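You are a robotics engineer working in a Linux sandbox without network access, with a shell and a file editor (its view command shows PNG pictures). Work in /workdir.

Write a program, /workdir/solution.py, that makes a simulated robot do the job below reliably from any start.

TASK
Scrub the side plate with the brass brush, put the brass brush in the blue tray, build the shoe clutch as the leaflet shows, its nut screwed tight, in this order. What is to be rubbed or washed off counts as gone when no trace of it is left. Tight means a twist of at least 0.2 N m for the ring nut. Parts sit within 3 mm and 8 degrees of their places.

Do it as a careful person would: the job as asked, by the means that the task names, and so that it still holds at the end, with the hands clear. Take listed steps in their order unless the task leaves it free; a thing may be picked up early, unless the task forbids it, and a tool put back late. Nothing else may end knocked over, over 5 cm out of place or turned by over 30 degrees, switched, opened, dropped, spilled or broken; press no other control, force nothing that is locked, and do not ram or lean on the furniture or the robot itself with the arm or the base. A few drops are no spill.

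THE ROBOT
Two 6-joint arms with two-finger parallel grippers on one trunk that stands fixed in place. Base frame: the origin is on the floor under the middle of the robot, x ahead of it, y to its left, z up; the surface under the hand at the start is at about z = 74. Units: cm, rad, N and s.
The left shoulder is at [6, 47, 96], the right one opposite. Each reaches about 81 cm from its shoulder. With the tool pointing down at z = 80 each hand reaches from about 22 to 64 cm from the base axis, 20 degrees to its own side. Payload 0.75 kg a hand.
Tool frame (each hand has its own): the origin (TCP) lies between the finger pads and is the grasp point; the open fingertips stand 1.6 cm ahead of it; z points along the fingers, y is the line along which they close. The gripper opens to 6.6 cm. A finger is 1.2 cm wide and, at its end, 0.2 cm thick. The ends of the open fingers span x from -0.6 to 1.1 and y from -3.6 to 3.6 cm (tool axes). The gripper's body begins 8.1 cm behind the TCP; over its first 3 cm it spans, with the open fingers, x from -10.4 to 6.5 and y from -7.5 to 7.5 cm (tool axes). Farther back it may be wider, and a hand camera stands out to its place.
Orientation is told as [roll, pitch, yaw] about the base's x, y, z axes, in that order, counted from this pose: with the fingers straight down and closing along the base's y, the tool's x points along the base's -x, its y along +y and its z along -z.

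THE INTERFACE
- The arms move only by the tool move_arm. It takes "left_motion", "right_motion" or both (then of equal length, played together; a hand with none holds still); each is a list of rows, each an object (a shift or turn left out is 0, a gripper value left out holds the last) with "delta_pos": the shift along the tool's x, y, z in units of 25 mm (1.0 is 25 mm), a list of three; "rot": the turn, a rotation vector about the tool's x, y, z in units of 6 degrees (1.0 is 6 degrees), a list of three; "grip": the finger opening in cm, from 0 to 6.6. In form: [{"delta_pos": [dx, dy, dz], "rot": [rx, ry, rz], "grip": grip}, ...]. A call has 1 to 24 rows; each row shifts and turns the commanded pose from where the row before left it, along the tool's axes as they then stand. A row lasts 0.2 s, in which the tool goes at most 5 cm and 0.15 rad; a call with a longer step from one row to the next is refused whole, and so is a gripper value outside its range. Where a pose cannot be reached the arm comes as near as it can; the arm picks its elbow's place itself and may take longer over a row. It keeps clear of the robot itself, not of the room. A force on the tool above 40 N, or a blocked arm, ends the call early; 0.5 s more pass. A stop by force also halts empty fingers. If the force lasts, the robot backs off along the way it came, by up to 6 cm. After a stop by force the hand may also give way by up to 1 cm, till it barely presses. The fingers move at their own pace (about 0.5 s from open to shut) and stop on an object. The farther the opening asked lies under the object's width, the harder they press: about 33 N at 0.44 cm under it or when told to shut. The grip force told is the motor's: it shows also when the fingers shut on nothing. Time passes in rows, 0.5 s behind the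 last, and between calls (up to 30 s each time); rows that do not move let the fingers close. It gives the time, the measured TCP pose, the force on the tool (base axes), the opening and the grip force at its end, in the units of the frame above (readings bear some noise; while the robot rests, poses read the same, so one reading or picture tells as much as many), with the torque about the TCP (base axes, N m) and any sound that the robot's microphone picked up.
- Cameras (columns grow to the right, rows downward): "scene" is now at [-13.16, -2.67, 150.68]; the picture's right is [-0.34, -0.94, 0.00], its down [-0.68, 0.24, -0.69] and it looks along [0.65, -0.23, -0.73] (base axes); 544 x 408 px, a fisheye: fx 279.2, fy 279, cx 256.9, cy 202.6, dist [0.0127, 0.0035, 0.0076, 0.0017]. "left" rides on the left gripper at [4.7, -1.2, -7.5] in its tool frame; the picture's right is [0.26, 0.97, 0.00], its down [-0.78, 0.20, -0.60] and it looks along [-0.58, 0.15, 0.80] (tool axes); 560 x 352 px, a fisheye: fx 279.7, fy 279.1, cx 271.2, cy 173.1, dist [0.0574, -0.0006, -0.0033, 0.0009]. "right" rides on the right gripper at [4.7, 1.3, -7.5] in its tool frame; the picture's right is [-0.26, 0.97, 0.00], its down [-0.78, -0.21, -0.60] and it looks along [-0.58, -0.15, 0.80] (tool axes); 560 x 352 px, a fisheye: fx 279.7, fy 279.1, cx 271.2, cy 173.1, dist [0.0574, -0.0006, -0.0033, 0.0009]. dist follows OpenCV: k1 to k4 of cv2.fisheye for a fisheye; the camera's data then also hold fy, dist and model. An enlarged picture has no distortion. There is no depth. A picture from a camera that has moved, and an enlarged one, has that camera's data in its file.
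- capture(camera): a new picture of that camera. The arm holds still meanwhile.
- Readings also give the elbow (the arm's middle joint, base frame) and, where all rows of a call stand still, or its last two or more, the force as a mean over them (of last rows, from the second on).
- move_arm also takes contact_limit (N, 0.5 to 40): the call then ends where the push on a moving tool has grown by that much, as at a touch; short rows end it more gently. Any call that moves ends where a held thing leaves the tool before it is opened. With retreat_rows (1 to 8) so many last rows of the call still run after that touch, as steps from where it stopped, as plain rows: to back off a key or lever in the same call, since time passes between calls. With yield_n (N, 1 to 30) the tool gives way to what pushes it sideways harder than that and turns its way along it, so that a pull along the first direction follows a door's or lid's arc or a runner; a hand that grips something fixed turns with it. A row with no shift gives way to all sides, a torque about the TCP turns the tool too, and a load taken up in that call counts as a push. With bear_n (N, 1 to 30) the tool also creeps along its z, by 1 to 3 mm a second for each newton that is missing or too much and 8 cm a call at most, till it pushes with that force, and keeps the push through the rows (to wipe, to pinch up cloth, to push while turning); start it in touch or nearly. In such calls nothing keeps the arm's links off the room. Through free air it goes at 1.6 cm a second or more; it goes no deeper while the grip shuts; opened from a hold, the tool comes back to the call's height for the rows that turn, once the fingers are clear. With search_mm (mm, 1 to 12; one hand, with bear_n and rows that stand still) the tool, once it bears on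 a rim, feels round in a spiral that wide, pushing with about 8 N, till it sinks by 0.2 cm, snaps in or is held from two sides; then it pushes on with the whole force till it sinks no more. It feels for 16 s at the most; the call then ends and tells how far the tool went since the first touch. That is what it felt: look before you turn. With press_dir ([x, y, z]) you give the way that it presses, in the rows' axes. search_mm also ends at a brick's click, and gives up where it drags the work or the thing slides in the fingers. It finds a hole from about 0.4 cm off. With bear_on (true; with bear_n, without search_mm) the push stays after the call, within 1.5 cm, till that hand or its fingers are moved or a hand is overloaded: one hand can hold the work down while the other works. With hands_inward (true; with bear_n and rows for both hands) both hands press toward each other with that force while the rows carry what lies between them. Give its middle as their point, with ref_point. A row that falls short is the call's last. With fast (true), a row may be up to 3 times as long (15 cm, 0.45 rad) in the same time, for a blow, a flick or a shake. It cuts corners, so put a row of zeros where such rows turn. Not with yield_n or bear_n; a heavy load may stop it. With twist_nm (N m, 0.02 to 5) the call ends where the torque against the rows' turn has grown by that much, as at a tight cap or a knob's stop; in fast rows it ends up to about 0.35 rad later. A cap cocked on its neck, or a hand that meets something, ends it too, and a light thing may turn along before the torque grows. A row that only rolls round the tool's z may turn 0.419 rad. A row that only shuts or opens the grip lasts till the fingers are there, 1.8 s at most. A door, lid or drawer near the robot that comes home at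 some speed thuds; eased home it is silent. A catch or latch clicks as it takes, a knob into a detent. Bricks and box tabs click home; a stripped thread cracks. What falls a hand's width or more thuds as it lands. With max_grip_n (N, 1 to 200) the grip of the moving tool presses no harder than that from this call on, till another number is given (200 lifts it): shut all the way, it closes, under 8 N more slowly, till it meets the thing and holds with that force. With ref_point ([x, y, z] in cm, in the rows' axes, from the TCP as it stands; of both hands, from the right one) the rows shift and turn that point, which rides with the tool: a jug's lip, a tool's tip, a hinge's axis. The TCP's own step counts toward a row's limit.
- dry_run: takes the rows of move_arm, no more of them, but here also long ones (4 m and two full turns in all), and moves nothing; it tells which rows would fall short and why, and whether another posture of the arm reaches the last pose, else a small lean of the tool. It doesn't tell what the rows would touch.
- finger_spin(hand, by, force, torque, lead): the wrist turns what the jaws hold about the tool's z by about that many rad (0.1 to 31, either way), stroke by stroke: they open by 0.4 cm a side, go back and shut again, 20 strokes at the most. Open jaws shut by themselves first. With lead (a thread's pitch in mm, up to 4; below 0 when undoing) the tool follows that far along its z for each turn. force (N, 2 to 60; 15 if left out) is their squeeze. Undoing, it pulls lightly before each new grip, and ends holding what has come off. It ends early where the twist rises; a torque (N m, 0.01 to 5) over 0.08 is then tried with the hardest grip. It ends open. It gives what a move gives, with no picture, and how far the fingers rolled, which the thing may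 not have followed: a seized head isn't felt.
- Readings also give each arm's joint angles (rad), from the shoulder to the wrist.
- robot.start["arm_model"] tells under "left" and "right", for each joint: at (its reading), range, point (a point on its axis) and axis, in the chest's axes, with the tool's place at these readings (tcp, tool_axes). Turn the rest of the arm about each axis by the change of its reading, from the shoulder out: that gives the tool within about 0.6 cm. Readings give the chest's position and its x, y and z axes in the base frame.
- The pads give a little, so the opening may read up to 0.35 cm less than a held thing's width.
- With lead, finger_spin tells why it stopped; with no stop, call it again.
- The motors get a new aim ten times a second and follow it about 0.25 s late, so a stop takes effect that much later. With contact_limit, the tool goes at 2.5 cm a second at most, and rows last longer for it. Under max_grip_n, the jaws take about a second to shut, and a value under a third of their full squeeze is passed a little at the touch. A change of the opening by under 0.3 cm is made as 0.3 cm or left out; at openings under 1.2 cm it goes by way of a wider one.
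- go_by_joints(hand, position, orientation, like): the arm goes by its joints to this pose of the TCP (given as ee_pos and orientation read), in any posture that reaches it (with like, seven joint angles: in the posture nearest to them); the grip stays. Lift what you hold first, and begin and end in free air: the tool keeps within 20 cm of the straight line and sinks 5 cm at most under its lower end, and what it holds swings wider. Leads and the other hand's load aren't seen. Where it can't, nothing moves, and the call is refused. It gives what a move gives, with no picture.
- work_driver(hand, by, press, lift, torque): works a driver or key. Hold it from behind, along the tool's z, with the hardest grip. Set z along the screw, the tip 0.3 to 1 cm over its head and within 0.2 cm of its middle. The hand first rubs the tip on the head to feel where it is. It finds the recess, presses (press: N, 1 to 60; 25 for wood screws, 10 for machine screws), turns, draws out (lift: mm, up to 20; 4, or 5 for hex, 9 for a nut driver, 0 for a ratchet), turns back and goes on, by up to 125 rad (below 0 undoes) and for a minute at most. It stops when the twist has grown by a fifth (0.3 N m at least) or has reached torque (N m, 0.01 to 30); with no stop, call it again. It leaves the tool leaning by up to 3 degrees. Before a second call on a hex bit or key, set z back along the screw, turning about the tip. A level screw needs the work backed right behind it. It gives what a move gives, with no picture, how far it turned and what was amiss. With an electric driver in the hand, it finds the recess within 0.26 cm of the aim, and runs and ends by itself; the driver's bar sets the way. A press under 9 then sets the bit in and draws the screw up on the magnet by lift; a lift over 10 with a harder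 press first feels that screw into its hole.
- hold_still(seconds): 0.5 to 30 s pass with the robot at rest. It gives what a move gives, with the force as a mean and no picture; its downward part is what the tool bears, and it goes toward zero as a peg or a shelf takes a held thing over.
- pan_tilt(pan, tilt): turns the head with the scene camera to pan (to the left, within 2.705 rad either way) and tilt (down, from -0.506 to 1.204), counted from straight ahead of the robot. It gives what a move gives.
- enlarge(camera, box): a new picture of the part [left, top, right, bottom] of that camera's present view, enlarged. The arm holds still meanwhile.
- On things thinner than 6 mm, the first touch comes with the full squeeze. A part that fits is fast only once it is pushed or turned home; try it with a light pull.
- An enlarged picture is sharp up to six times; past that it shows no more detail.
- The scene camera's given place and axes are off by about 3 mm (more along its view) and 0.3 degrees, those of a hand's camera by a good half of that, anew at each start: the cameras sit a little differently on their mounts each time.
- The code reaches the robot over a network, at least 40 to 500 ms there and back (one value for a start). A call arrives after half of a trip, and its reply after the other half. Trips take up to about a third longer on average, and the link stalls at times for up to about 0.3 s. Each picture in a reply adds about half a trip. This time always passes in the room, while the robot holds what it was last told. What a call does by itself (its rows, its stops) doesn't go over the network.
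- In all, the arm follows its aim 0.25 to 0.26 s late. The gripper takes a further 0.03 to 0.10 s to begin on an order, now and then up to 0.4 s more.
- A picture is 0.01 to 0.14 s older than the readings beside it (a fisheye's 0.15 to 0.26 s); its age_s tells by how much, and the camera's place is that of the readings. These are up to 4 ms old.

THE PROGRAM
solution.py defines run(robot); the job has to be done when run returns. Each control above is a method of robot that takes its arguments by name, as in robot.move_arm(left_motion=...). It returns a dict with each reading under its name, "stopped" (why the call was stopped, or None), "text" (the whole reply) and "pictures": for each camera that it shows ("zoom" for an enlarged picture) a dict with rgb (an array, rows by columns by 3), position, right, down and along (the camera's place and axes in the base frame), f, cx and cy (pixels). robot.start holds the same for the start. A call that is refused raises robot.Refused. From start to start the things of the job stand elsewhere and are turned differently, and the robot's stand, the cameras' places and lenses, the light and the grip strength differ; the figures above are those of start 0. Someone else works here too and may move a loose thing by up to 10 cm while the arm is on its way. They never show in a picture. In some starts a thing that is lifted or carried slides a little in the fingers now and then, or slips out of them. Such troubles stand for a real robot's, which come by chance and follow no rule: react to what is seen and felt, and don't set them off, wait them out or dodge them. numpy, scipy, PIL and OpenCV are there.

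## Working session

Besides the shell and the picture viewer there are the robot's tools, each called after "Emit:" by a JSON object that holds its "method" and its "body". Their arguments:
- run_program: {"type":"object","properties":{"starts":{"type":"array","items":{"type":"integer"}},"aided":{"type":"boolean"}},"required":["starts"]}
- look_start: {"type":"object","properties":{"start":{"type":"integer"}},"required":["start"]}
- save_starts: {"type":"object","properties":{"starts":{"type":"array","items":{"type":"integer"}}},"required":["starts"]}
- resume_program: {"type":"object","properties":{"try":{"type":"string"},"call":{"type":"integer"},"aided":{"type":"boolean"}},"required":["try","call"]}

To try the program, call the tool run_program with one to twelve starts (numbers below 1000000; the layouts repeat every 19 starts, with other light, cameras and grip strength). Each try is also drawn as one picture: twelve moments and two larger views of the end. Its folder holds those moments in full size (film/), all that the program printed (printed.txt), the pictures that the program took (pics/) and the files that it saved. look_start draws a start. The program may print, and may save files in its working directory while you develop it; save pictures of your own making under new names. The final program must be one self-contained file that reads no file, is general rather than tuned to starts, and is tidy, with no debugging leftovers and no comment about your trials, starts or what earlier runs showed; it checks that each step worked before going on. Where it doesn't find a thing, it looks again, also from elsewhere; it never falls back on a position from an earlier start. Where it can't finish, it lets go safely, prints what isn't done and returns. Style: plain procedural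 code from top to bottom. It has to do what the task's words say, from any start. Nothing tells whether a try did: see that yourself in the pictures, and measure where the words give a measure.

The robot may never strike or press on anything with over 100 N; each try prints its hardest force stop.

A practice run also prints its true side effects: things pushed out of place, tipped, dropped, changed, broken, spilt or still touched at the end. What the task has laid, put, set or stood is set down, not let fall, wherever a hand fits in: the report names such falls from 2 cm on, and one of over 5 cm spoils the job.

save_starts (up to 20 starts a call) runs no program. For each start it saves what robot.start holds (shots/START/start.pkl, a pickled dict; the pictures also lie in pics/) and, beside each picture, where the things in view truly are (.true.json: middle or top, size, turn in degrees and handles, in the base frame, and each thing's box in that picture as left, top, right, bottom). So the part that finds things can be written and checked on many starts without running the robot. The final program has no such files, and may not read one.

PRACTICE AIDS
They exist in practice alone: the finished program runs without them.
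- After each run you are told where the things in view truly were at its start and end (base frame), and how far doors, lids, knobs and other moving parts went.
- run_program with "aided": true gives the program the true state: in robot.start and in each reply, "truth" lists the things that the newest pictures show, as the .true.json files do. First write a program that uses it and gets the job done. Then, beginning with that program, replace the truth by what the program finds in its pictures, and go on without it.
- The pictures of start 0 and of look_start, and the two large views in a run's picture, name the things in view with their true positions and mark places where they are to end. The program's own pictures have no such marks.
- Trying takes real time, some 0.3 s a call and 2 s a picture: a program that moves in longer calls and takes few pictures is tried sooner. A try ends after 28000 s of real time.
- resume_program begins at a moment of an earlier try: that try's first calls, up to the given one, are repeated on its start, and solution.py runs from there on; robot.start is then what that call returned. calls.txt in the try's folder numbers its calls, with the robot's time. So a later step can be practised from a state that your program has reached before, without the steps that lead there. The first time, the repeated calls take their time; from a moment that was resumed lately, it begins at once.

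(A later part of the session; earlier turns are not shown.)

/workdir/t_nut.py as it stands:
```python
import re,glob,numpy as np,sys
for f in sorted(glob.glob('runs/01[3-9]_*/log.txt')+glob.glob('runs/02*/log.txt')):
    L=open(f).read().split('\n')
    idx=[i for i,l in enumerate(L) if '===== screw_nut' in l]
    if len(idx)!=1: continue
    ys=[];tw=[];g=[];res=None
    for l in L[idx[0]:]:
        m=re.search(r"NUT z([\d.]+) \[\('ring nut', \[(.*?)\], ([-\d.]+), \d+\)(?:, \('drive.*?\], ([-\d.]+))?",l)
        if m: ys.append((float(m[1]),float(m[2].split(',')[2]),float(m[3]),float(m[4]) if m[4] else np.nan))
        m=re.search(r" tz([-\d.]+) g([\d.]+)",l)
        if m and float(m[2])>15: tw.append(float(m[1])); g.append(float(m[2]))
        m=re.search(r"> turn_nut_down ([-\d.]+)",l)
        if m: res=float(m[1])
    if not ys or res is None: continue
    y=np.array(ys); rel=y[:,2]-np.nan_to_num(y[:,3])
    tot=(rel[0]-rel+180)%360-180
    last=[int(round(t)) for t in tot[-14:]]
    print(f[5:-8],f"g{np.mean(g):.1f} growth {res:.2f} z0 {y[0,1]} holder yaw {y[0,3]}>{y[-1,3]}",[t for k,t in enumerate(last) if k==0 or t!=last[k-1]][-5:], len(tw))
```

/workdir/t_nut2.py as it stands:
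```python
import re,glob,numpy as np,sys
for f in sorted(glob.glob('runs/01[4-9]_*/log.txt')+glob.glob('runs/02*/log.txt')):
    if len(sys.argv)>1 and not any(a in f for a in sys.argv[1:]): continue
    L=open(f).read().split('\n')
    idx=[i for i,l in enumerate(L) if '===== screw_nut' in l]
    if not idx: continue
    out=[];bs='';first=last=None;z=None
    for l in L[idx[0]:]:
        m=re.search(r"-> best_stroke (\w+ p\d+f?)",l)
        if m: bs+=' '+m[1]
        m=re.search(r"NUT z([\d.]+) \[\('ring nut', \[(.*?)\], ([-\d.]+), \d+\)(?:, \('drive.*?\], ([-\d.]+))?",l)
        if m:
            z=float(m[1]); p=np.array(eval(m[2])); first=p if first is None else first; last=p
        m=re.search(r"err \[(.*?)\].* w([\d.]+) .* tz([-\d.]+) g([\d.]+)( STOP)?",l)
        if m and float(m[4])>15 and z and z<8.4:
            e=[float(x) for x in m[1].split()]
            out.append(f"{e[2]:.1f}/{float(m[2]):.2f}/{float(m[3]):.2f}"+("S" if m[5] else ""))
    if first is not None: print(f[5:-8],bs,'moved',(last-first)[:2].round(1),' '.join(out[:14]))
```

Emit:
{"method": "run_program", "body": {"starts": [113,115,116,118,119,120,121,123,125,128,129,131], "aided": true}}

```text
start 113: the program ran to its end; ended at 916 s after 655 calls; force stops 0; side effects: none; picture: runs/019_start113/film.png
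truly, at the start (base frame, cm): brass brush middle [37.7, -3.9, 75.9], turned -52.0 degrees; side plate middle [43.0, 17.6, 76.7], turned -90.0 degrees; tin top [58.1, 25.2, 75.6], turned -90.0 degrees; clutch shoe middle [52.0, -9.1, 75.9], turned 177.0 degrees; clutch shoe middle [49.9, -24.8, 75.4], turned 16.0 degrees; clutch shoe middle [41.7, -24.2, 75.6], turned 98.0 degrees; clutch drum middle [62.5, -16.2, 77.6], turned -90.0 degrees; ring nut middle [51.6, 16.0, 75.8], turned 109.0 degrees; shoe clutch board middle [52.8, 3.0, 75.4], turned -90.0 degrees; drive plate on its holder middle [58.3, 3.0, 80.1], turned -90.0 degrees; blue tray middle [58.1, 25.2, 76.1], turned -90.0 degrees
truly, at the end (base frame, cm): brass brush middle [58.8, 25.0, 76.7], turned 179.0 degrees; side plate middle [58.1, 3.3, 80.1], turned -120.0 degrees; tin top [58.0, 25.3, 75.6], turned -90.0 degrees; clutch shoe middle [55.3, 4.4, 79.2], turned 119.0 degrees; clutch shoe middle [60.6, 5.1, 79.2], turned 0.0 degrees; clutch drum middle [58.1, 3.3, 81.0], turned -37.0 degrees; ring nut middle [58.1, 3.2, 84.0], turned 27.0 degrees; blue tray middle [58.0, 25.3, 76.1], turned -90.0 degrees
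The job is done.

start 115: the program ran to its end; ended at 1042 s after 591 calls; force stops 0; side effects: none; picture: runs/019_start115/film.png
truly, at the start (base frame, cm): brass brush middle [37.3, 1.4, 76.9], turned -26.0 degrees; side plate middle [38.0, 12.6, 76.7], turned -90.0 degrees; tin top [53.1, 20.2, 75.6], turned -90.0 degrees; clutch shoe middle [57.2, -15.8, 75.9], turned 37.0 degrees; clutch shoe middle [39.7, -9.5, 75.9], turned 172.0 degrees; clutch shoe middle [30.6, -28.3, 75.5], turned -50.0 degrees; clutch drum middle [43.3, -29.9, 77.3], turned 163.0 degrees; ring nut middle [52.3, 8.1, 75.8], turned 89.0 degrees; blue tray middle [53.1, 20.2, 76.1], turned -90.0 degrees; shoe clutch board middle [47.8, -2.0, 75.4], turned -90.0 degrees; drive plate on its holder middle [53.3, -2.0, 80.1], turned -90.0 degrees
truly, at the end (base frame, cm): brass brush middle [53.3, 19.9, 76.7], turned 179.0 degrees; side plate middle [53.7, -1.7, 80.1], turned -122.0 degrees; tin top [53.3, 20.3, 75.6], turned -90.0 degrees; clutch drum middle [53.7, -1.7, 81.0], turned -117.0 degrees; ring nut middle [53.7, -1.7, 84.0], turned 103.0 degrees; blue tray middle [53.3, 20.3, 76.1], turned -90.0 degrees
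Trouble: the shoe 2 does not go on its second pin
Trouble: the shoe 1 is not where it was seen
The job is done.

start 116: the program ran to its end; ended at 883 s after 605 calls; force stops 0; side effects: none; picture: runs/019_start116/film.png
truly, at the start (base frame, cm): brass brush middle [29.9, -2.7, 75.5], turned -60.0 degrees; side plate middle [38.0, 17.6, 76.7], turned -90.0 degrees; tin top [53.1, 25.2, 75.6], turned -90.0 degrees; clutch shoe middle [47.5, -10.6, 75.9], turned -38.0 degrees; clutch shoe middle [43.3, -22.2, 75.9], turned -164.0 degrees; clutch shoe middle [35.0, -16.0, 75.9], turned -38.0 degrees; clutch drum middle [57.5, -16.2, 77.6], turned -90.0 degrees; ring nut middle [57.4, 13.5, 75.8], turned -22.0 degrees; blue tray middle [53.1, 25.2, 76.1], turned -90.0 degrees; shoe clutch board middle [47.8, 3.0, 75.4], turned -90.0 degrees; drive plate on its holder middle [53.3, 3.0, 80.1], turned -90.0 degrees; orange washing basket middle [69.1, 43.3, 78.2], turned -86.0 degrees; blue work shirt middle [71.2, 44.3, 78.8], its own corners (two of the hem, then the upper outer ends) [[69.7, 53.6, 74.8], [73.2, 43.4, 74.6], [57.7, 51.3, 75.6], [76.7, 51.7, 74.5]], the middle of its top edge [68.8, 32.9, 74.8], 12% lying open
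truly, at the end (base frame, cm): brass brush middle [53.9, 24.9, 76.7], turned 179.0 degrees; side plate middle [53.3, 3.0, 80.1], turned 0.0 degrees; tin top [53.2, 25.1, 75.6], turned -90.0 degrees; clutch shoe middle [53.7, 0.0, 79.2], turned -120.0 degrees; clutch shoe middle [55.8, 4.9, 79.2], turned 0.0 degrees; clutch shoe middle [50.5, 4.2, 79.2], turned 119.0 degrees; clutch drum middle [53.4, 3.0, 81.0], turned -118.0 degrees; ring nut middle [53.3, 3.0, 84.0], turned 3.0 degrees; blue tray middle [53.2, 25.1, 76.1], turned -90.0 degrees
Trouble: the shoe 3 is not where it was seen
Trouble: the plate has slipped out of the left hand
The job is done.

start 118: the program ran to its end; ended at 865 s after 600 calls; force stops 0; side effects: none; picture: runs/019_start118/film.png
truly, at the start (base frame, cm): brass brush middle [37.9, -20.2, 75.5], turned -85.0 degrees; side plate middle [38.0, 17.6, 76.7], turned -90.0 degrees; tin top [53.1, 25.2, 75.6], turned -90.0 degrees; clutch shoe middle [44.6, -8.3, 75.9], turned -104.0 degrees; clutch shoe middle [44.9, -19.7, 75.9], turned -112.0 degrees; clutch shoe middle [31.0, -20.2, 75.6], turned 115.0 degrees; clutch drum middle [57.5, -16.2, 77.6], turned -90.0 degrees; ring nut middle [32.5, -0.7, 75.8], turned 97.0 degrees; shoe clutch board middle [47.8, 3.0, 75.4], turned -90.0 degrees; drive plate on its holder middle [53.3, 3.0, 80.1], turned -90.0 degrees; blue tray middle [53.1, 25.2, 76.1], turned -90.0 degrees
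truly, at the end (base frame, cm): brass brush middle [53.2, 25.2, 76.7], turned -179.0 degrees; side plate middle [53.2, 3.1, 80.1], turned 0.0 degrees; tin top [53.1, 25.2, 75.6], turned -90.0 degrees; clutch shoe middle [53.6, 0.1, 79.2], turned -120.0 degrees; clutch shoe middle [55.7, 4.9, 79.2], turned 0.0 degrees; clutch shoe middle [50.4, 4.3, 79.2], turned 119.0 degrees; clutch drum middle [53.2, 3.1, 81.0], turned -128.0 degrees; ring nut middle [53.2, 3.1, 84.0], turned 83.0 degrees; blue tray middle [53.1, 25.2, 76.1], turned -90.0 degrees
Trouble: the shoe 2 has slipped out of the right hand
Trouble: the drum has slipped out of the right hand
The job is done.

start 119: the program ran to its end; ended at 857 s after 574 calls; force stops 0; side effects: none; picture: runs/019_start119/film.png
truly, at the start (base frame, cm): brass brush middle [32.3, -4.0, 76.8], turned -90.0 degrees; side plate middle [33.0, 12.6, 76.7], turned -90.0 degrees; tin top [48.1, 20.2, 75.6], turned -90.0 degrees; clutch shoe middle [40.2, -14.4, 75.9], turned 57.0 degrees; clutch shoe middle [41.2, -24.4, 75.9], turned -17.0 degrees; clutch shoe middle [29.0, -29.0, 75.7], turned -60.0 degrees; clutch drum middle [52.5, -21.2, 77.6], turned -90.0 degrees; ring nut middle [55.4, 11.2, 75.8], turned -91.0 degrees; blue tray middle [48.1, 20.2, 76.1], turned -90.0 degrees; shoe clutch board middle [42.8, -2.0, 75.4], turned -90.0 degrees; drive plate on its holder middle [48.3, -2.0, 80.1], turned -90.0 degrees
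truly, at the end (base frame, cm): brass brush middle [48.4, 19.8, 76.7], turned 180.0 degrees; side plate middle [48.5, -1.9, 80.1], turned -121.0 degrees; tin top [48.1, 20.1, 75.6], turned -90.0 degrees; clutch shoe middle [45.7, -0.7, 79.2], turned 118.0 degrees; clutch shoe middle [48.8, -4.9, 79.2], turned -121.0 degrees; clutch shoe middle [50.9, -0.1, 79.2], turned -1.0 degrees; clutch drum middle [48.5, -2.0, 81.0], turned -150.0 degrees; ring nut middle [48.5, -1.9, 84.0], turned -147.0 degrees; blue tray middle [48.1, 20.1, 76.1], turned -90.0 degrees
Not sure: the nut is down on the drum, but the twist was not felt to grow enough.
The job is done.

start 120: the program ran to its end; ended at 1117 s after 659 calls; force stops 2, the hardest at 43 N; side effects: none; picture: runs/019_start120/film.png
truly, at the start (base frame, cm): brass brush middle [39.8, -6.2, 76.8], turned -131.0 degrees; side plate middle [43.0, 7.6, 76.7], turned -90.0 degrees; tin top [58.1, 15.2, 75.6], turned -90.0 degrees; clutch shoe middle [49.4, -19.2, 75.9], turned 164.0 degrees; clutch shoe middle [51.0, -31.4, 75.9], turned 90.0 degrees; clutch shoe middle [40.1, -26.0, 75.9], turned -38.0 degrees; clutch drum middle [61.0, -27.9, 77.6], turned -178.0 degrees; ring nut middle [62.7, 4.3, 75.8], turned -176.0 degrees; blue tray middle [58.1, 15.2, 76.1], turned -90.0 degrees; shoe clutch board middle [52.8, -7.0, 75.4], turned -90.0 degrees; drive plate on its holder middle [58.3, -7.0, 80.1], turned -90.0 degrees
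truly, at the end (base frame, cm): brass brush middle [54.2, 15.1, 76.7], turned 178.0 degrees; side plate middle [52.7, -6.9, 80.1], turned -123.0 degrees; tin top [53.6, 15.4, 75.6], turned -93.0 degrees; clutch shoe middle [49.9, -5.6, 79.2], turned 117.0 degrees; clutch shoe middle [52.9, -10.0, 79.2], turned -123.0 degrees; clutch shoe middle [55.1, -5.2, 79.2], turned -3.0 degrees; clutch drum middle [52.6, -7.0, 81.0], turned -114.0 degrees; ring nut middle [54.0, -3.4, 81.9], turned 117.0 degrees; blue tray middle [53.6, 15.4, 76.1], turned -93.0 degrees
Trouble: the shoe 1 has slipped out of the right hand
Trouble: the plate has slipped out of the right hand
Trouble: the right arm did not get through: stopped in row 6 (right hand): the force on the tool passed its limit at 40 N (the readings are from after the stop); the commanded pose is now the measured one
Trouble: no hand can take the nut where it is to go
Trouble: no hand can take the nut where it is to go
Trouble: no hand can take the nut where it is to go
Trouble: the nut is not where it was seen
Trouble: the nut is not where it was seen
Trouble: no hand can take the nut where it is to go
Trouble: no hand can take the nut where it is to go
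Trouble: no hand can take the nut where it is to go
Trouble: no hand can take the nut where it is to go
Trouble: no hand can take the nut where it is to go
Trouble: no hand can take the nut where it is to go
Trouble: no hand can take the nut where it is to go
Trouble: no hand can take the nut where it is to go
Trouble: no hand can take the nut where it is to go
Trouble: no hand can take the nut where it is to go
Trouble: no hand can take the nut where it is to go
Trouble: no hand can take the nut where it is to go
Trouble: no hand can take the nut where it is to go
Trouble: no hand can take the nut where it is to go
Trouble: no hand can take the nut where it is to go
Trouble: no hand can take the nut where it is to go
Trouble: no hand can take the nut where it is to go
Trouble: no hand can take the nut where it is to go
Not done: fitting the parts, screwing the nut tight.

start 121: the program ran to its end; ended at 1047 s after 652 calls; force stops 0; side effects: none; picture: runs/019_start121/film.png
truly, at the start (base frame, cm): brass brush middle [37.3, -9.0, 76.8], turned -90.0 degrees; side plate middle [38.0, 7.6, 76.7], turned -90.0 degrees; tin top [53.1, 15.2, 75.6], turned -90.0 degrees; clutch shoe middle [45.0, -19.7, 75.9], turned -114.0 degrees; clutch shoe middle [32.1, -13.7, 75.9], turned -14.0 degrees; clutch shoe middle [30.8, -23.2, 75.7], turned 33.0 degrees; clutch drum middle [48.6, -32.5, 77.6], turned 87.0 degrees; ring nut middle [52.2, 7.2, 75.8], turned -73.0 degrees; shoe clutch board middle [47.8, -7.0, 75.4], turned -90.0 degrees; drive plate on its holder middle [53.3, -7.0, 80.1], turned -90.0 degrees; blue tray middle [53.1, 15.2, 76.1], turned -90.0 degrees
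truly, at the end (base frame, cm): brass brush middle [53.5, 14.7, 76.7], turned 179.0 degrees; side plate middle [53.1, -7.3, 80.1], turned -120.0 degrees; tin top [52.9, 14.9, 75.6], turned -90.0 degrees; clutch shoe middle [53.4, -10.4, 79.2], turned -120.0 degrees; clutch shoe middle [50.2, -6.2, 79.2], turned 119.0 degrees; clutch shoe middle [55.4, -5.5, 79.2], turned 0.0 degrees; clutch drum middle [53.0, -7.3, 81.0], turned 18.0 degrees; ring nut middle [53.0, -7.3, 84.0], turned -131.0 degrees; orange washing basket middle [63.4, 32.6, 78.2], turned -91.0 degrees; blue tray middle [52.9, 14.9, 76.1], turned -90.0 degrees; blue work shirt middle [65.7, 33.4, 78.7], its own corners (two of the hem, then the upper outer ends) [[65.0, 42.8, 74.8], [67.6, 32.3, 74.6], [52.8, 41.5, 75.6], [71.8, 40.2, 74.5]], the middle of its top edge [62.2, 22.3, 74.8], 12% lying open
Not sure: the nut is down on the drum, but the twist was not felt to grow enough.
The job is done.

start 123: the program ran to its end; ended at 1146 s after 741 calls; force stops 1, the hardest at 40 N; side effects: none; picture: runs/019_start123/film.png
truly, at the start (base frame, cm): brass brush middle [62.8, -8.7, 76.3], turned -88.0 degrees; side plate middle [38.0, 7.6, 76.7], turned -90.0 degrees; tin top [54.5, 15.9, 75.6], turned -88.0 degrees; clutch shoe middle [36.1, -21.3, 75.9], turned 62.0 degrees; clutch shoe middle [37.3, -8.1, 75.9], turned 45.0 degrees; clutch shoe middle [33.4, -30.4, 75.9], turned 38.0 degrees; clutch drum middle [49.7, -22.2, 77.6], turned 12.0 degrees; ring nut middle [49.0, 3.4, 75.8], turned 25.0 degrees; shoe clutch board middle [47.8, -7.0, 75.4], turned -90.0 degrees; drive plate on its holder middle [53.3, -7.0, 80.1], turned -90.0 degrees; blue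 tray middle [54.5, 15.9, 76.1], turned -88.0 degrees
truly, at the end (base frame, cm): brass brush middle [53.1, 15.6, 76.7], turned -179.0 degrees; side plate middle [53.1, -7.1, 80.1], turned 120.0 degrees; tin top [54.3, 15.7, 75.6], turned -88.0 degrees; clutch shoe middle [53.5, -10.2, 79.2], turned -120.0 degrees; clutch shoe middle [50.3, -6.0, 79.2], turned 120.0 degrees; clutch shoe middle [55.5, -5.3, 79.2], turned 0.0 degrees; clutch drum middle [53.1, -7.2, 81.0], turned -56.0 degrees; ring nut middle [53.1, -7.2, 84.0], turned 162.0 degrees; blue tray middle [54.3, 15.7, 76.1], turned -88.0 degrees
Trouble: no hand can take the brush where it is to go
Trouble: the fingers shut to 0.0 cm on the shoe 2
Trouble: the nut has slipped out of the right hand
Trouble: the nut is not where it was seen
Trouble: the nut lies 0.2 cm beside and -1.1 cm above its seat
Trouble: no hand can take the nut where it is to go
Trouble: the right arm did not get through: out of reach
The job is done.

start 125: the program ran to its end; ended at 979 s after 673 calls; force stops 2, the hardest at 40 N; side effects: none; picture: runs/019_start125/film.png
truly, at the start (base frame, cm): brass brush middle [35.9, 2.5, 76.0], turned 19.0 degrees; side plate middle [38.0, 12.6, 76.7], turned -90.0 degrees; tin top [53.1, 20.2, 75.6], turned -90.0 degrees; clutch shoe middle [47.5, -15.6, 75.9], turned -38.0 degrees; clutch shoe middle [40.7, -25.4, 75.9], turned 54.0 degrees; clutch shoe middle [30.9, -21.8, 75.7], turned 15.0 degrees; clutch drum middle [55.1, -29.7, 77.3], turned 35.0 degrees; ring nut middle [54.4, 8.3, 75.8], turned 149.0 degrees; shoe clutch board middle [47.8, -2.0, 75.4], turned -90.0 degrees; drive plate on its holder middle [53.3, -2.0, 80.1],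 turned -90.0 degrees; blue tray middle [53.1, 20.2, 76.1], turned -90.0 degrees; shoe clutch leaflet middle [78.4, -4.6, 87.3], turned -83.0 degrees
truly, at the end (base frame, cm): brass brush middle [54.0, 19.4, 76.7], turned 179.0 degrees; side plate middle [53.6, -2.5, 80.1], turned 0.0 degrees; tin top [53.5, 19.8, 75.6], turned -90.0 degrees; clutch shoe middle [54.0, -5.5, 79.2], turned -120.0 degrees; clutch shoe middle [50.8, -1.3, 79.2], turned 119.0 degrees; clutch shoe middle [56.0, -0.6, 79.2], turned 0.0 degrees; clutch drum middle [53.6, -2.5, 81.0], turned 96.0 degrees; ring nut middle [53.6, -2.5, 84.0], turned 178.0 degrees; blue tray middle [53.5, 19.8, 76.1], turned -90.0 degrees
Trouble: the nut does not go on
The job is done.

start 128: the program ran to its end; ended at 1731 s after 1001 calls; force stops 0; side effects: sc nut on the floor; picture: runs/019_start128/film.png
truly, at the start (base frame, cm): brass brush middle [36.6, -9.5, 76.3], turned -53.0 degrees; side plate middle [38.0, 12.6, 76.7], turned -90.0 degrees; tin top [53.1, 20.2, 75.6], turned -90.0 degrees; clutch shoe middle [47.6, -15.5, 75.9], turned -38.0 degrees; clutch shoe middle [41.0, -28.8, 75.7], turned 81.0 degrees; clutch shoe middle [32.1, -22.4, 75.9], turned -78.0 degrees; clutch drum middle [57.5, -21.2, 77.6], turned -90.0 degrees; ring nut middle [30.4, 13.5, 75.4], turned -90.0 degrees; shoe clutch board middle [47.8, -2.0, 75.4], turned -90.0 degrees; drive plate on its holder middle [53.3, -2.0, 80.1], turned -90.0 degrees; blue tray middle [53.1, 20.2, 76.1], turned -90.0 degrees
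truly, at the end (base frame, cm): brass brush middle [54.1, 20.2, 76.7], turned -180.0 degrees; side plate middle [53.4, -1.9, 80.1], turned -120.0 degrees; tin top [53.2, 20.2, 75.6], turned -90.0 degrees; clutch shoe middle [50.6, -0.8, 79.2], turned 119.0 degrees; clutch shoe middle [55.9, -0.1, 79.2], turned 0.0 degrees; clutch shoe middle [53.8, -5.0, 79.2], turned -120.0 degrees; clutch drum middle [53.4, -2.0, 81.0], turned -151.0 degrees; ring nut middle [86.9, 38.4, 1.4], turned -9.0 degrees; blue tray middle [53.2, 20.2, 76.1], turned -90.0 degrees
Trouble: the shoe 1 has slipped out of the right hand
Trouble: the shoe 2 has slipped out of the right hand
Trouble: the nut has slipped out of the left hand
Trouble: the nut is nowhere to be seen
Trouble: the nut is nowhere to be seen
Trouble: the nut is nowhere to be seen
Trouble: the nut is nowhere to be seen
Trouble: the nut is nowhere to be seen
Trouble: the nut is nowhere to be seen
Trouble: the nut is nowhere to be seen
Trouble: the nut is nowhere to be seen
Trouble: the nut is nowhere to be seen
Trouble: the nut is nowhere to be seen
Trouble: the nut is nowhere to be seen
Trouble: the nut is nowhere to be seen
Trouble: the nut is nowhere to be seen
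Trouble: the nut is nowhere to be seen
Trouble: the nut is nowhere to be seen
Trouble: the nut is nowhere to be seen
Trouble: the nut is nowhere to be seen
Trouble: the nut is nowhere to be seen
Trouble: the nut is nowhere to be seen
Trouble: the nut is nowhere to be seen
Trouble: the nut is nowhere to be seen
Trouble: the nut is nowhere to be seen
Trouble: the nut is nowhere to be seen
Not done: fitting the parts, screwing the nut tight.

start 129: the program ran to its end; ended at 974 s after 601 calls; force stops 0; side effects: none; picture: runs/019_start129/film.png
truly, at the start (base frame, cm): brass brush middle [41.5, 7.8, 76.8], turned -90.0 degrees; side plate middle [43.0, 27.6, 76.7], turned -90.0 degrees; tin top [58.1, 35.2, 75.6], turned -90.0 degrees; clutch shoe middle [52.6, -0.6, 75.9], turned -38.0 degrees; clutch shoe middle [50.1, -9.8, 75.9], turned 109.0 degrees; clutch shoe middle [40.0, -12.8, 75.9], turned -71.0 degrees; clutch drum middle [62.5, -6.2, 77.6], turned -90.0 degrees; ring nut middle [56.2, 28.5, 75.8], turned 108.0 degrees; blue tray middle [58.1, 35.2, 76.1], turned -90.0 degrees; shoe clutch board middle [52.8, 13.0, 75.4], turned -90.0 degrees; drive plate on its holder middle [58.3, 13.0, 80.1], turned -90.0 degrees
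truly, at the end (base frame, cm): brass brush middle [57.9, 34.9, 76.7], turned -1.0 degrees; side plate middle [58.4, 13.0, 80.1], turned -1.0 degrees; tin top [58.1, 35.2, 75.6], turned -90.0 degrees; clutch shoe middle [60.8, 14.8, 79.2], turned 0.0 degrees; clutch shoe middle [58.8, 9.9, 79.2], turned -120.0 degrees; clutch shoe middle [55.6, 14.2, 79.2], turned 119.0 degrees; clutch drum middle [58.4, 12.9, 81.0], turned -52.0 degrees; ring nut middle [58.4, 12.9, 84.0], turned 25.0 degrees; blue tray middle [58.1, 35.2, 76.1], turned -90.0 degrees
Trouble: the shoe 2 is not where it was seen
The job is done.

start 131: the program ran to its end; ended at 1019 s after 610 calls; force stops 0; side effects: none; picture: runs/019_start131/film.png
truly, at the start (base frame, cm): brass brush middle [43.2, -1.4, 76.8], turned -45.0 degrees; side plate middle [43.0, 12.6, 76.7], turned -90.0 degrees; tin top [58.1, 20.2, 75.6], turned -90.0 degrees; clutch shoe middle [43.2, -14.4, 75.9], turned 149.0 degrees; clutch shoe middle [50.9, -29.2, 75.6], turned -15.0 degrees; clutch shoe middle [36.8, -25.1, 75.9], turned -146.0 degrees; clutch drum middle [62.5, -21.2, 77.6], turned -90.0 degrees; ring nut middle [51.8, 8.9, 75.8], turned -160.0 degrees; shoe clutch board middle [52.8, -2.0, 75.4], turned -90.0 degrees; drive plate on its holder middle [58.3, -2.0, 80.1], turned -90.0 degrees
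truly, at the end (base frame, cm): brass brush middle [59.2, 20.3, 76.7], turned -179.0 degrees; side plate middle [58.5, -1.9, 80.1], turned 0.0 degrees; tin top [58.2, 20.2, 75.6], turned -90.0 degrees; clutch shoe middle [60.9, -0.1, 79.2], turned 0.0 degrees; clutch drum middle [58.5, -1.9, 81.0], turned -19.0 degrees; ring nut middle [58.5, -1.9, 84.0], turned 138.0 degrees; blue tray middle [58.2, 20.2, 76.1], turned -90.0 degrees
The job is done.
```

```bash
cd /workdir; python3 t_nut.py | grep "^019"; python3 t_nut2.py 019_ | cut -c1-260; grep "FAILED STEP\|OK \|> plan_move" runs/019_start120/log.txt | cut -c1-160 | head -40
```

```text
019_start113 g33.1 growth 0.36 z0 85.0 holder yaw -90.0>-90.0 [158, -122, -48, 9, 10] 32
019_start115 g22.1 growth 0.23 z0 85.0 holder yaw -91.0>-92.0 [8] 32
019_start116 g19.9 growth 0.20 z0 85.0 holder yaw -90.0>-90.0 [7, 8, 9] 31
019_start118 g32.9 growth 0.26 z0 85.0 holder yaw -90.0>-90.0 [-173, -74, 8, 9, 10] 32
019_start119 g24.0 growth 0.14 z0 85.0 holder yaw -91.0>-91.0 [-42, 7, 8, 9, 10] 32
019_start121 g26.9 growth 0.19 z0 85.0 holder yaw -90.0>-90.0 [-107, -9, 24, 25, 26] 32
019_start123 g27.0 growth 0.31 z0 85.0 holder yaw -90.0>-90.0 [-136, -40, 11, 12, 13] 32
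019_start125 g33.0 growth 0.21 z0 85.0 holder yaw -90.0>-90.0 [-106, -6, 66, 68, 69] 32
019_start129 g21.9 growth 0.26 z0 85.0 holder yaw -90.0>-90.0 [159, -104, -7, 8, 9] 32
019_start131 g26.0 growth 0.31 z0 85.0 holder yaw -90.0>-90.0 [-155, -77, 0, 10, 11] 35
019_start113  left p45 moved [-0.3  0.2] 0.4/2.68/0.15 0.2/2.64/0.14 0.3/2.68/0.16 0.2/2.68/0.15 0.1/2.68/0.45 -0.0/2.68/0.44 0.0/2.68/0.50 -0.0/2.68/0.57
019_start115  right p40 moved [0.1 0. ] -0.1/2.70/0.22 0.0/2.70/0.12 -0.1/2.70/0.22 0.0/2.70/0.46 -0.0/2.70/0.42 0.1/2.70/0.38 0.1/2.70/0.33 0.2/2.70/0.34 0.0/2.70/0.37 0.0/2.70/0.31 0.1/2.70/0.41 0.1/2.70/0.36 0.0/2.70/0.37
019_start116  left p40 moved [-0.1 -0.1] 0.0/2.69/0.12 0.0/2.69/0.17 0.0/2.72/0.28 -0.1/2.72/0.30 0.1/2.72/0.27 0.1/2.72/0.30 0.0/2.72/0.34 0.0/2.72/0.28 0.0/2.72/0.33 0.1/2.72/0.30 0.0/2.72/0.27 0.1/2.72/0.34
019_start118  left p40 moved [-0.1  0.1] 0.1/2.66/0.25 0.1/2.66/0.34 0.1/2.70/0.48 0.1/2.70/0.42 0.1/2.70/0.40 0.1/2.70/0.46 0.1/2.70/0.43 0.1/2.70/0.45 -0.0/2.66/0.39 0.2/2.66/0.51 -0.1/2.66/0.48 0.1/2.66/0.43 0.1/2.66/0.38
019_start119  right p33 moved [-0.1 -0.1] 0.1/2.70/0.10 0.1/2.70/0.19 0.2/2.70/0.21 0.1/2.70/0.21 0.1/2.70/0.23 0.1/2.70/0.26 0.2/2.70/0.23 0.1/2.70/0.20 0.1/2.70/0.25 0.1/2.70/0.24 0.2/2.70/0.23 0.1/2.70/0.25 0.1/2.70/0.30
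019_start121  right p40 moved [0. 0.] 0.0/2.68/0.27 0.1/2.66/0.27 -0.0/2.69/0.23 0.2/2.69/0.42 0.2/2.70/0.41 0.1/2.69/0.39 0.1/2.69/0.43 0.1/2.70/0.38 0.1/2.70/0.41 -0.0/2.70/0.40 0.0/2.70/0.34 0.1/2.70/0.40 0.0/2.70/0.41
019_start123  right p40 moved [0.1 0. ] 0.1/2.70/0.20 0.1/2.68/0.20 0.1/2.68/0.19 0.1/2.70/0.32 0.0/2.68/0.46 0.1/2.70/0.27 0.0/2.70/0.31 0.1/2.70/0.32 -0.0/2.70/0.43 0.1/2.68/0.19 0.1/2.68/0.37 0.0/2.70/0.33 0.0/2.68/0.32
019_start125  right p40 moved [-0.1 -0.1] 0.1/2.66/0.16 0.0/2.66/0.14 0.1/2.66/0.14 0.1/2.66/0.33 0.0/2.66/0.37 0.0/2.70/0.34 0.1/2.70/0.34 -0.0/2.70/0.31 0.1/2.70/0.32 0.1/2.70/0.35 0.0/2.70/0.31 -0.0/2.70/0.33 0.0/2.70/0.36
019_start129  left p40 moved [0. 0.] 0.0/2.69/0.14 0.1/2.69/0.18 0.1/2.69/0.16 0.1/2.69/0.34 0.1/2.69/0.32 -0.1/2.69/0.40 0.0/2.69/0.32 0.1/2.69/0.37 -0.0/2.69/0.30 -0.0/2.69/0.37 0.1/2.69/0.39 -0.0/2.69/0.45 -0.0/2.69/0.37
019_start131  right p45 moved [0.1 0.1] 0.2/2.67/0.13 0.2/2.67/0.12 0.1/2.67/0.12 0.2/2.71/0.12 0.1/2.67/0.37 -0.0/2.67/0.45 0.0/2.67/0.44 0.0/2.67/0.34 -0.0/2.67/0.38 -0.1/2.67/0.40 -0.1/2.67/0.39
[12 7]    -> plan_move right merit 0.02 p13>p6 to [47.09 -4.11 74.76] yaw -105 goal False cpu0.7
[12 7]    -> plan_move right merit -0.38 p13>p6 to [47.09 -4.11 74.76] yaw -105 goal False cpu1.2
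[29 39]    -> plan_move left merit 0.48 p38>p38 to [40.78 25.93 73.56] yaw -150 goal True cpu0.7
[29 39]    -> plan_move left merit 0.08 p38>p38 to [40.78 25.93 73.56] yaw -150 goal False cpu1.3
[45 68]    -> plan_move left merit 1.45 p10>p5 to [41.41  5.64 77.36] yaw 60 goal True cpu0.0
[155 286] OK scrub_plate
[165 305] OK stow_brush
[173 313]    -> plan_move right merit 1.31 p40>p40 to [58.21 -6.92 79.1 ] yaw 120 goal True cpu0.2
[222 388] OK fit_next_part
[229 392]    -> plan_move right merit 0.84 p6>p5 to [ 52.83 -27.61  75.2 ] yaw 165 goal False cpu0.9
[247 419]    -> plan_move right merit 1.29 p40>p40 to [58.28 -6.89 79.1 ] yaw -120 goal True cpu0.1
[279 464] OK fit_next_part
[286 467]    -> plan_move right merit -0.05 p4>p5 to [ 36.69 -17.8   75.2 ] yaw -15 goal False cpu1.0
[295 484] FAILED STEP fit_next_part Failed('the shoe 1 has slipped out of the right hand')
[304 490]    -> plan_move right merit -0.04 p4>p5 to [ 36.69 -17.8   75.2 ] yaw -15 goal False cpu1.1
[320 515]    -> plan_move left merit 0.32 p54>p54 to [58.31 -6.89 79.1 ] yaw -0 goal True cpu1.2
[367 578] OK fit_next_part
[373 583]    -> plan_move right merit 0.37 p28>p28 to [58.31 -6.9  86.  ] yaw -0 goal True cpu0.2
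[383 602] FAILED STEP fit_next_part Failed('the plate has slipped out of the right hand')
[391 608]    -> plan_move right merit 0.35 p44>p28 to [58.33 -6.89 86.  ] yaw -0 goal True cpu0.2
[424 652] OK fit_next_part
[429 656]    -> plan_move right merit 1.01 p60>p60 to [58.37 -6.87 78.6 ] yaw 10 goal True cpu1.2
[466 704] OK fit_next_part
[471 712]    -> plan_move left merit 0.46 p53>p54 to [47.1   1.06 75.2 ] yaw 0 goal False cpu2.7
[486 739]    -> plan_move right merit 1.35 p40>p40 to [58.36 -6.83 84.4 ] yaw 21 goal True cpu2.3
[516 790] FAILED STEP fit_next_part Failed('the right arm did not get through: stopped in row 6 (right hand): the force on the tool passed its limit at 40 N (th
[529 812]    -> plan_move left merit -1.12 p48f>p40 to [52.46 -6.89 84.4 ] yaw 37 goal True cpu6.6
[529 812] FAILED STEP fit_next_part Failed('no hand can take the nut where it is to go')
[533 812]    -> plan_move right merit -1.18 p50f>p60 to [52.46 -6.89 84.4 ] yaw 37 goal True cpu7.1
[533 812] FAILED STEP fit_next_part Failed('no hand can take the nut where it is to go')
[537 812]    -> plan_move right merit -1.20 p50>p60f to [52.46 -6.89 84.4 ] yaw 37 goal True cpu6.6
[537 812] FAILED STEP fit_next_part Failed('no hand can take the nut where it is to go')
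[565 902]    -> plan_move right merit 1.38 p40f>p33 to [52.46 -6.89 84.4 ] yaw 77 goal True cpu6.3
[567 913] FAILED STEP fit_next_part Failed('the nut is not where it was seen')
[576 920]    -> plan_move right merit -0.96 p60>p61 to [ 39.09 -11.39  76.59] yaw 80 goal True cpu1.6
[576 920]    -> plan_move right merit 0.61 p48>p60f to [52.46 -6.89 84.4 ] yaw 117 goal True cpu8.9
[579 944] FAILED STEP fit_next_part Failed('the nut is not where it was seen')
[587 957]    -> plan_move right merit -1.07 p51>p40f to [52.46 -6.89 85.6 ] yaw -3 goal True cpu6.5
[587 957] FAILED STEP fit_next_part Failed('no hand can take the nut where it is to go')
[591 957]    -> plan_move right merit -1.25 p51>p40f to [52.46 -6.89 85.6 ] yaw -3 goal True cpu6.6
```

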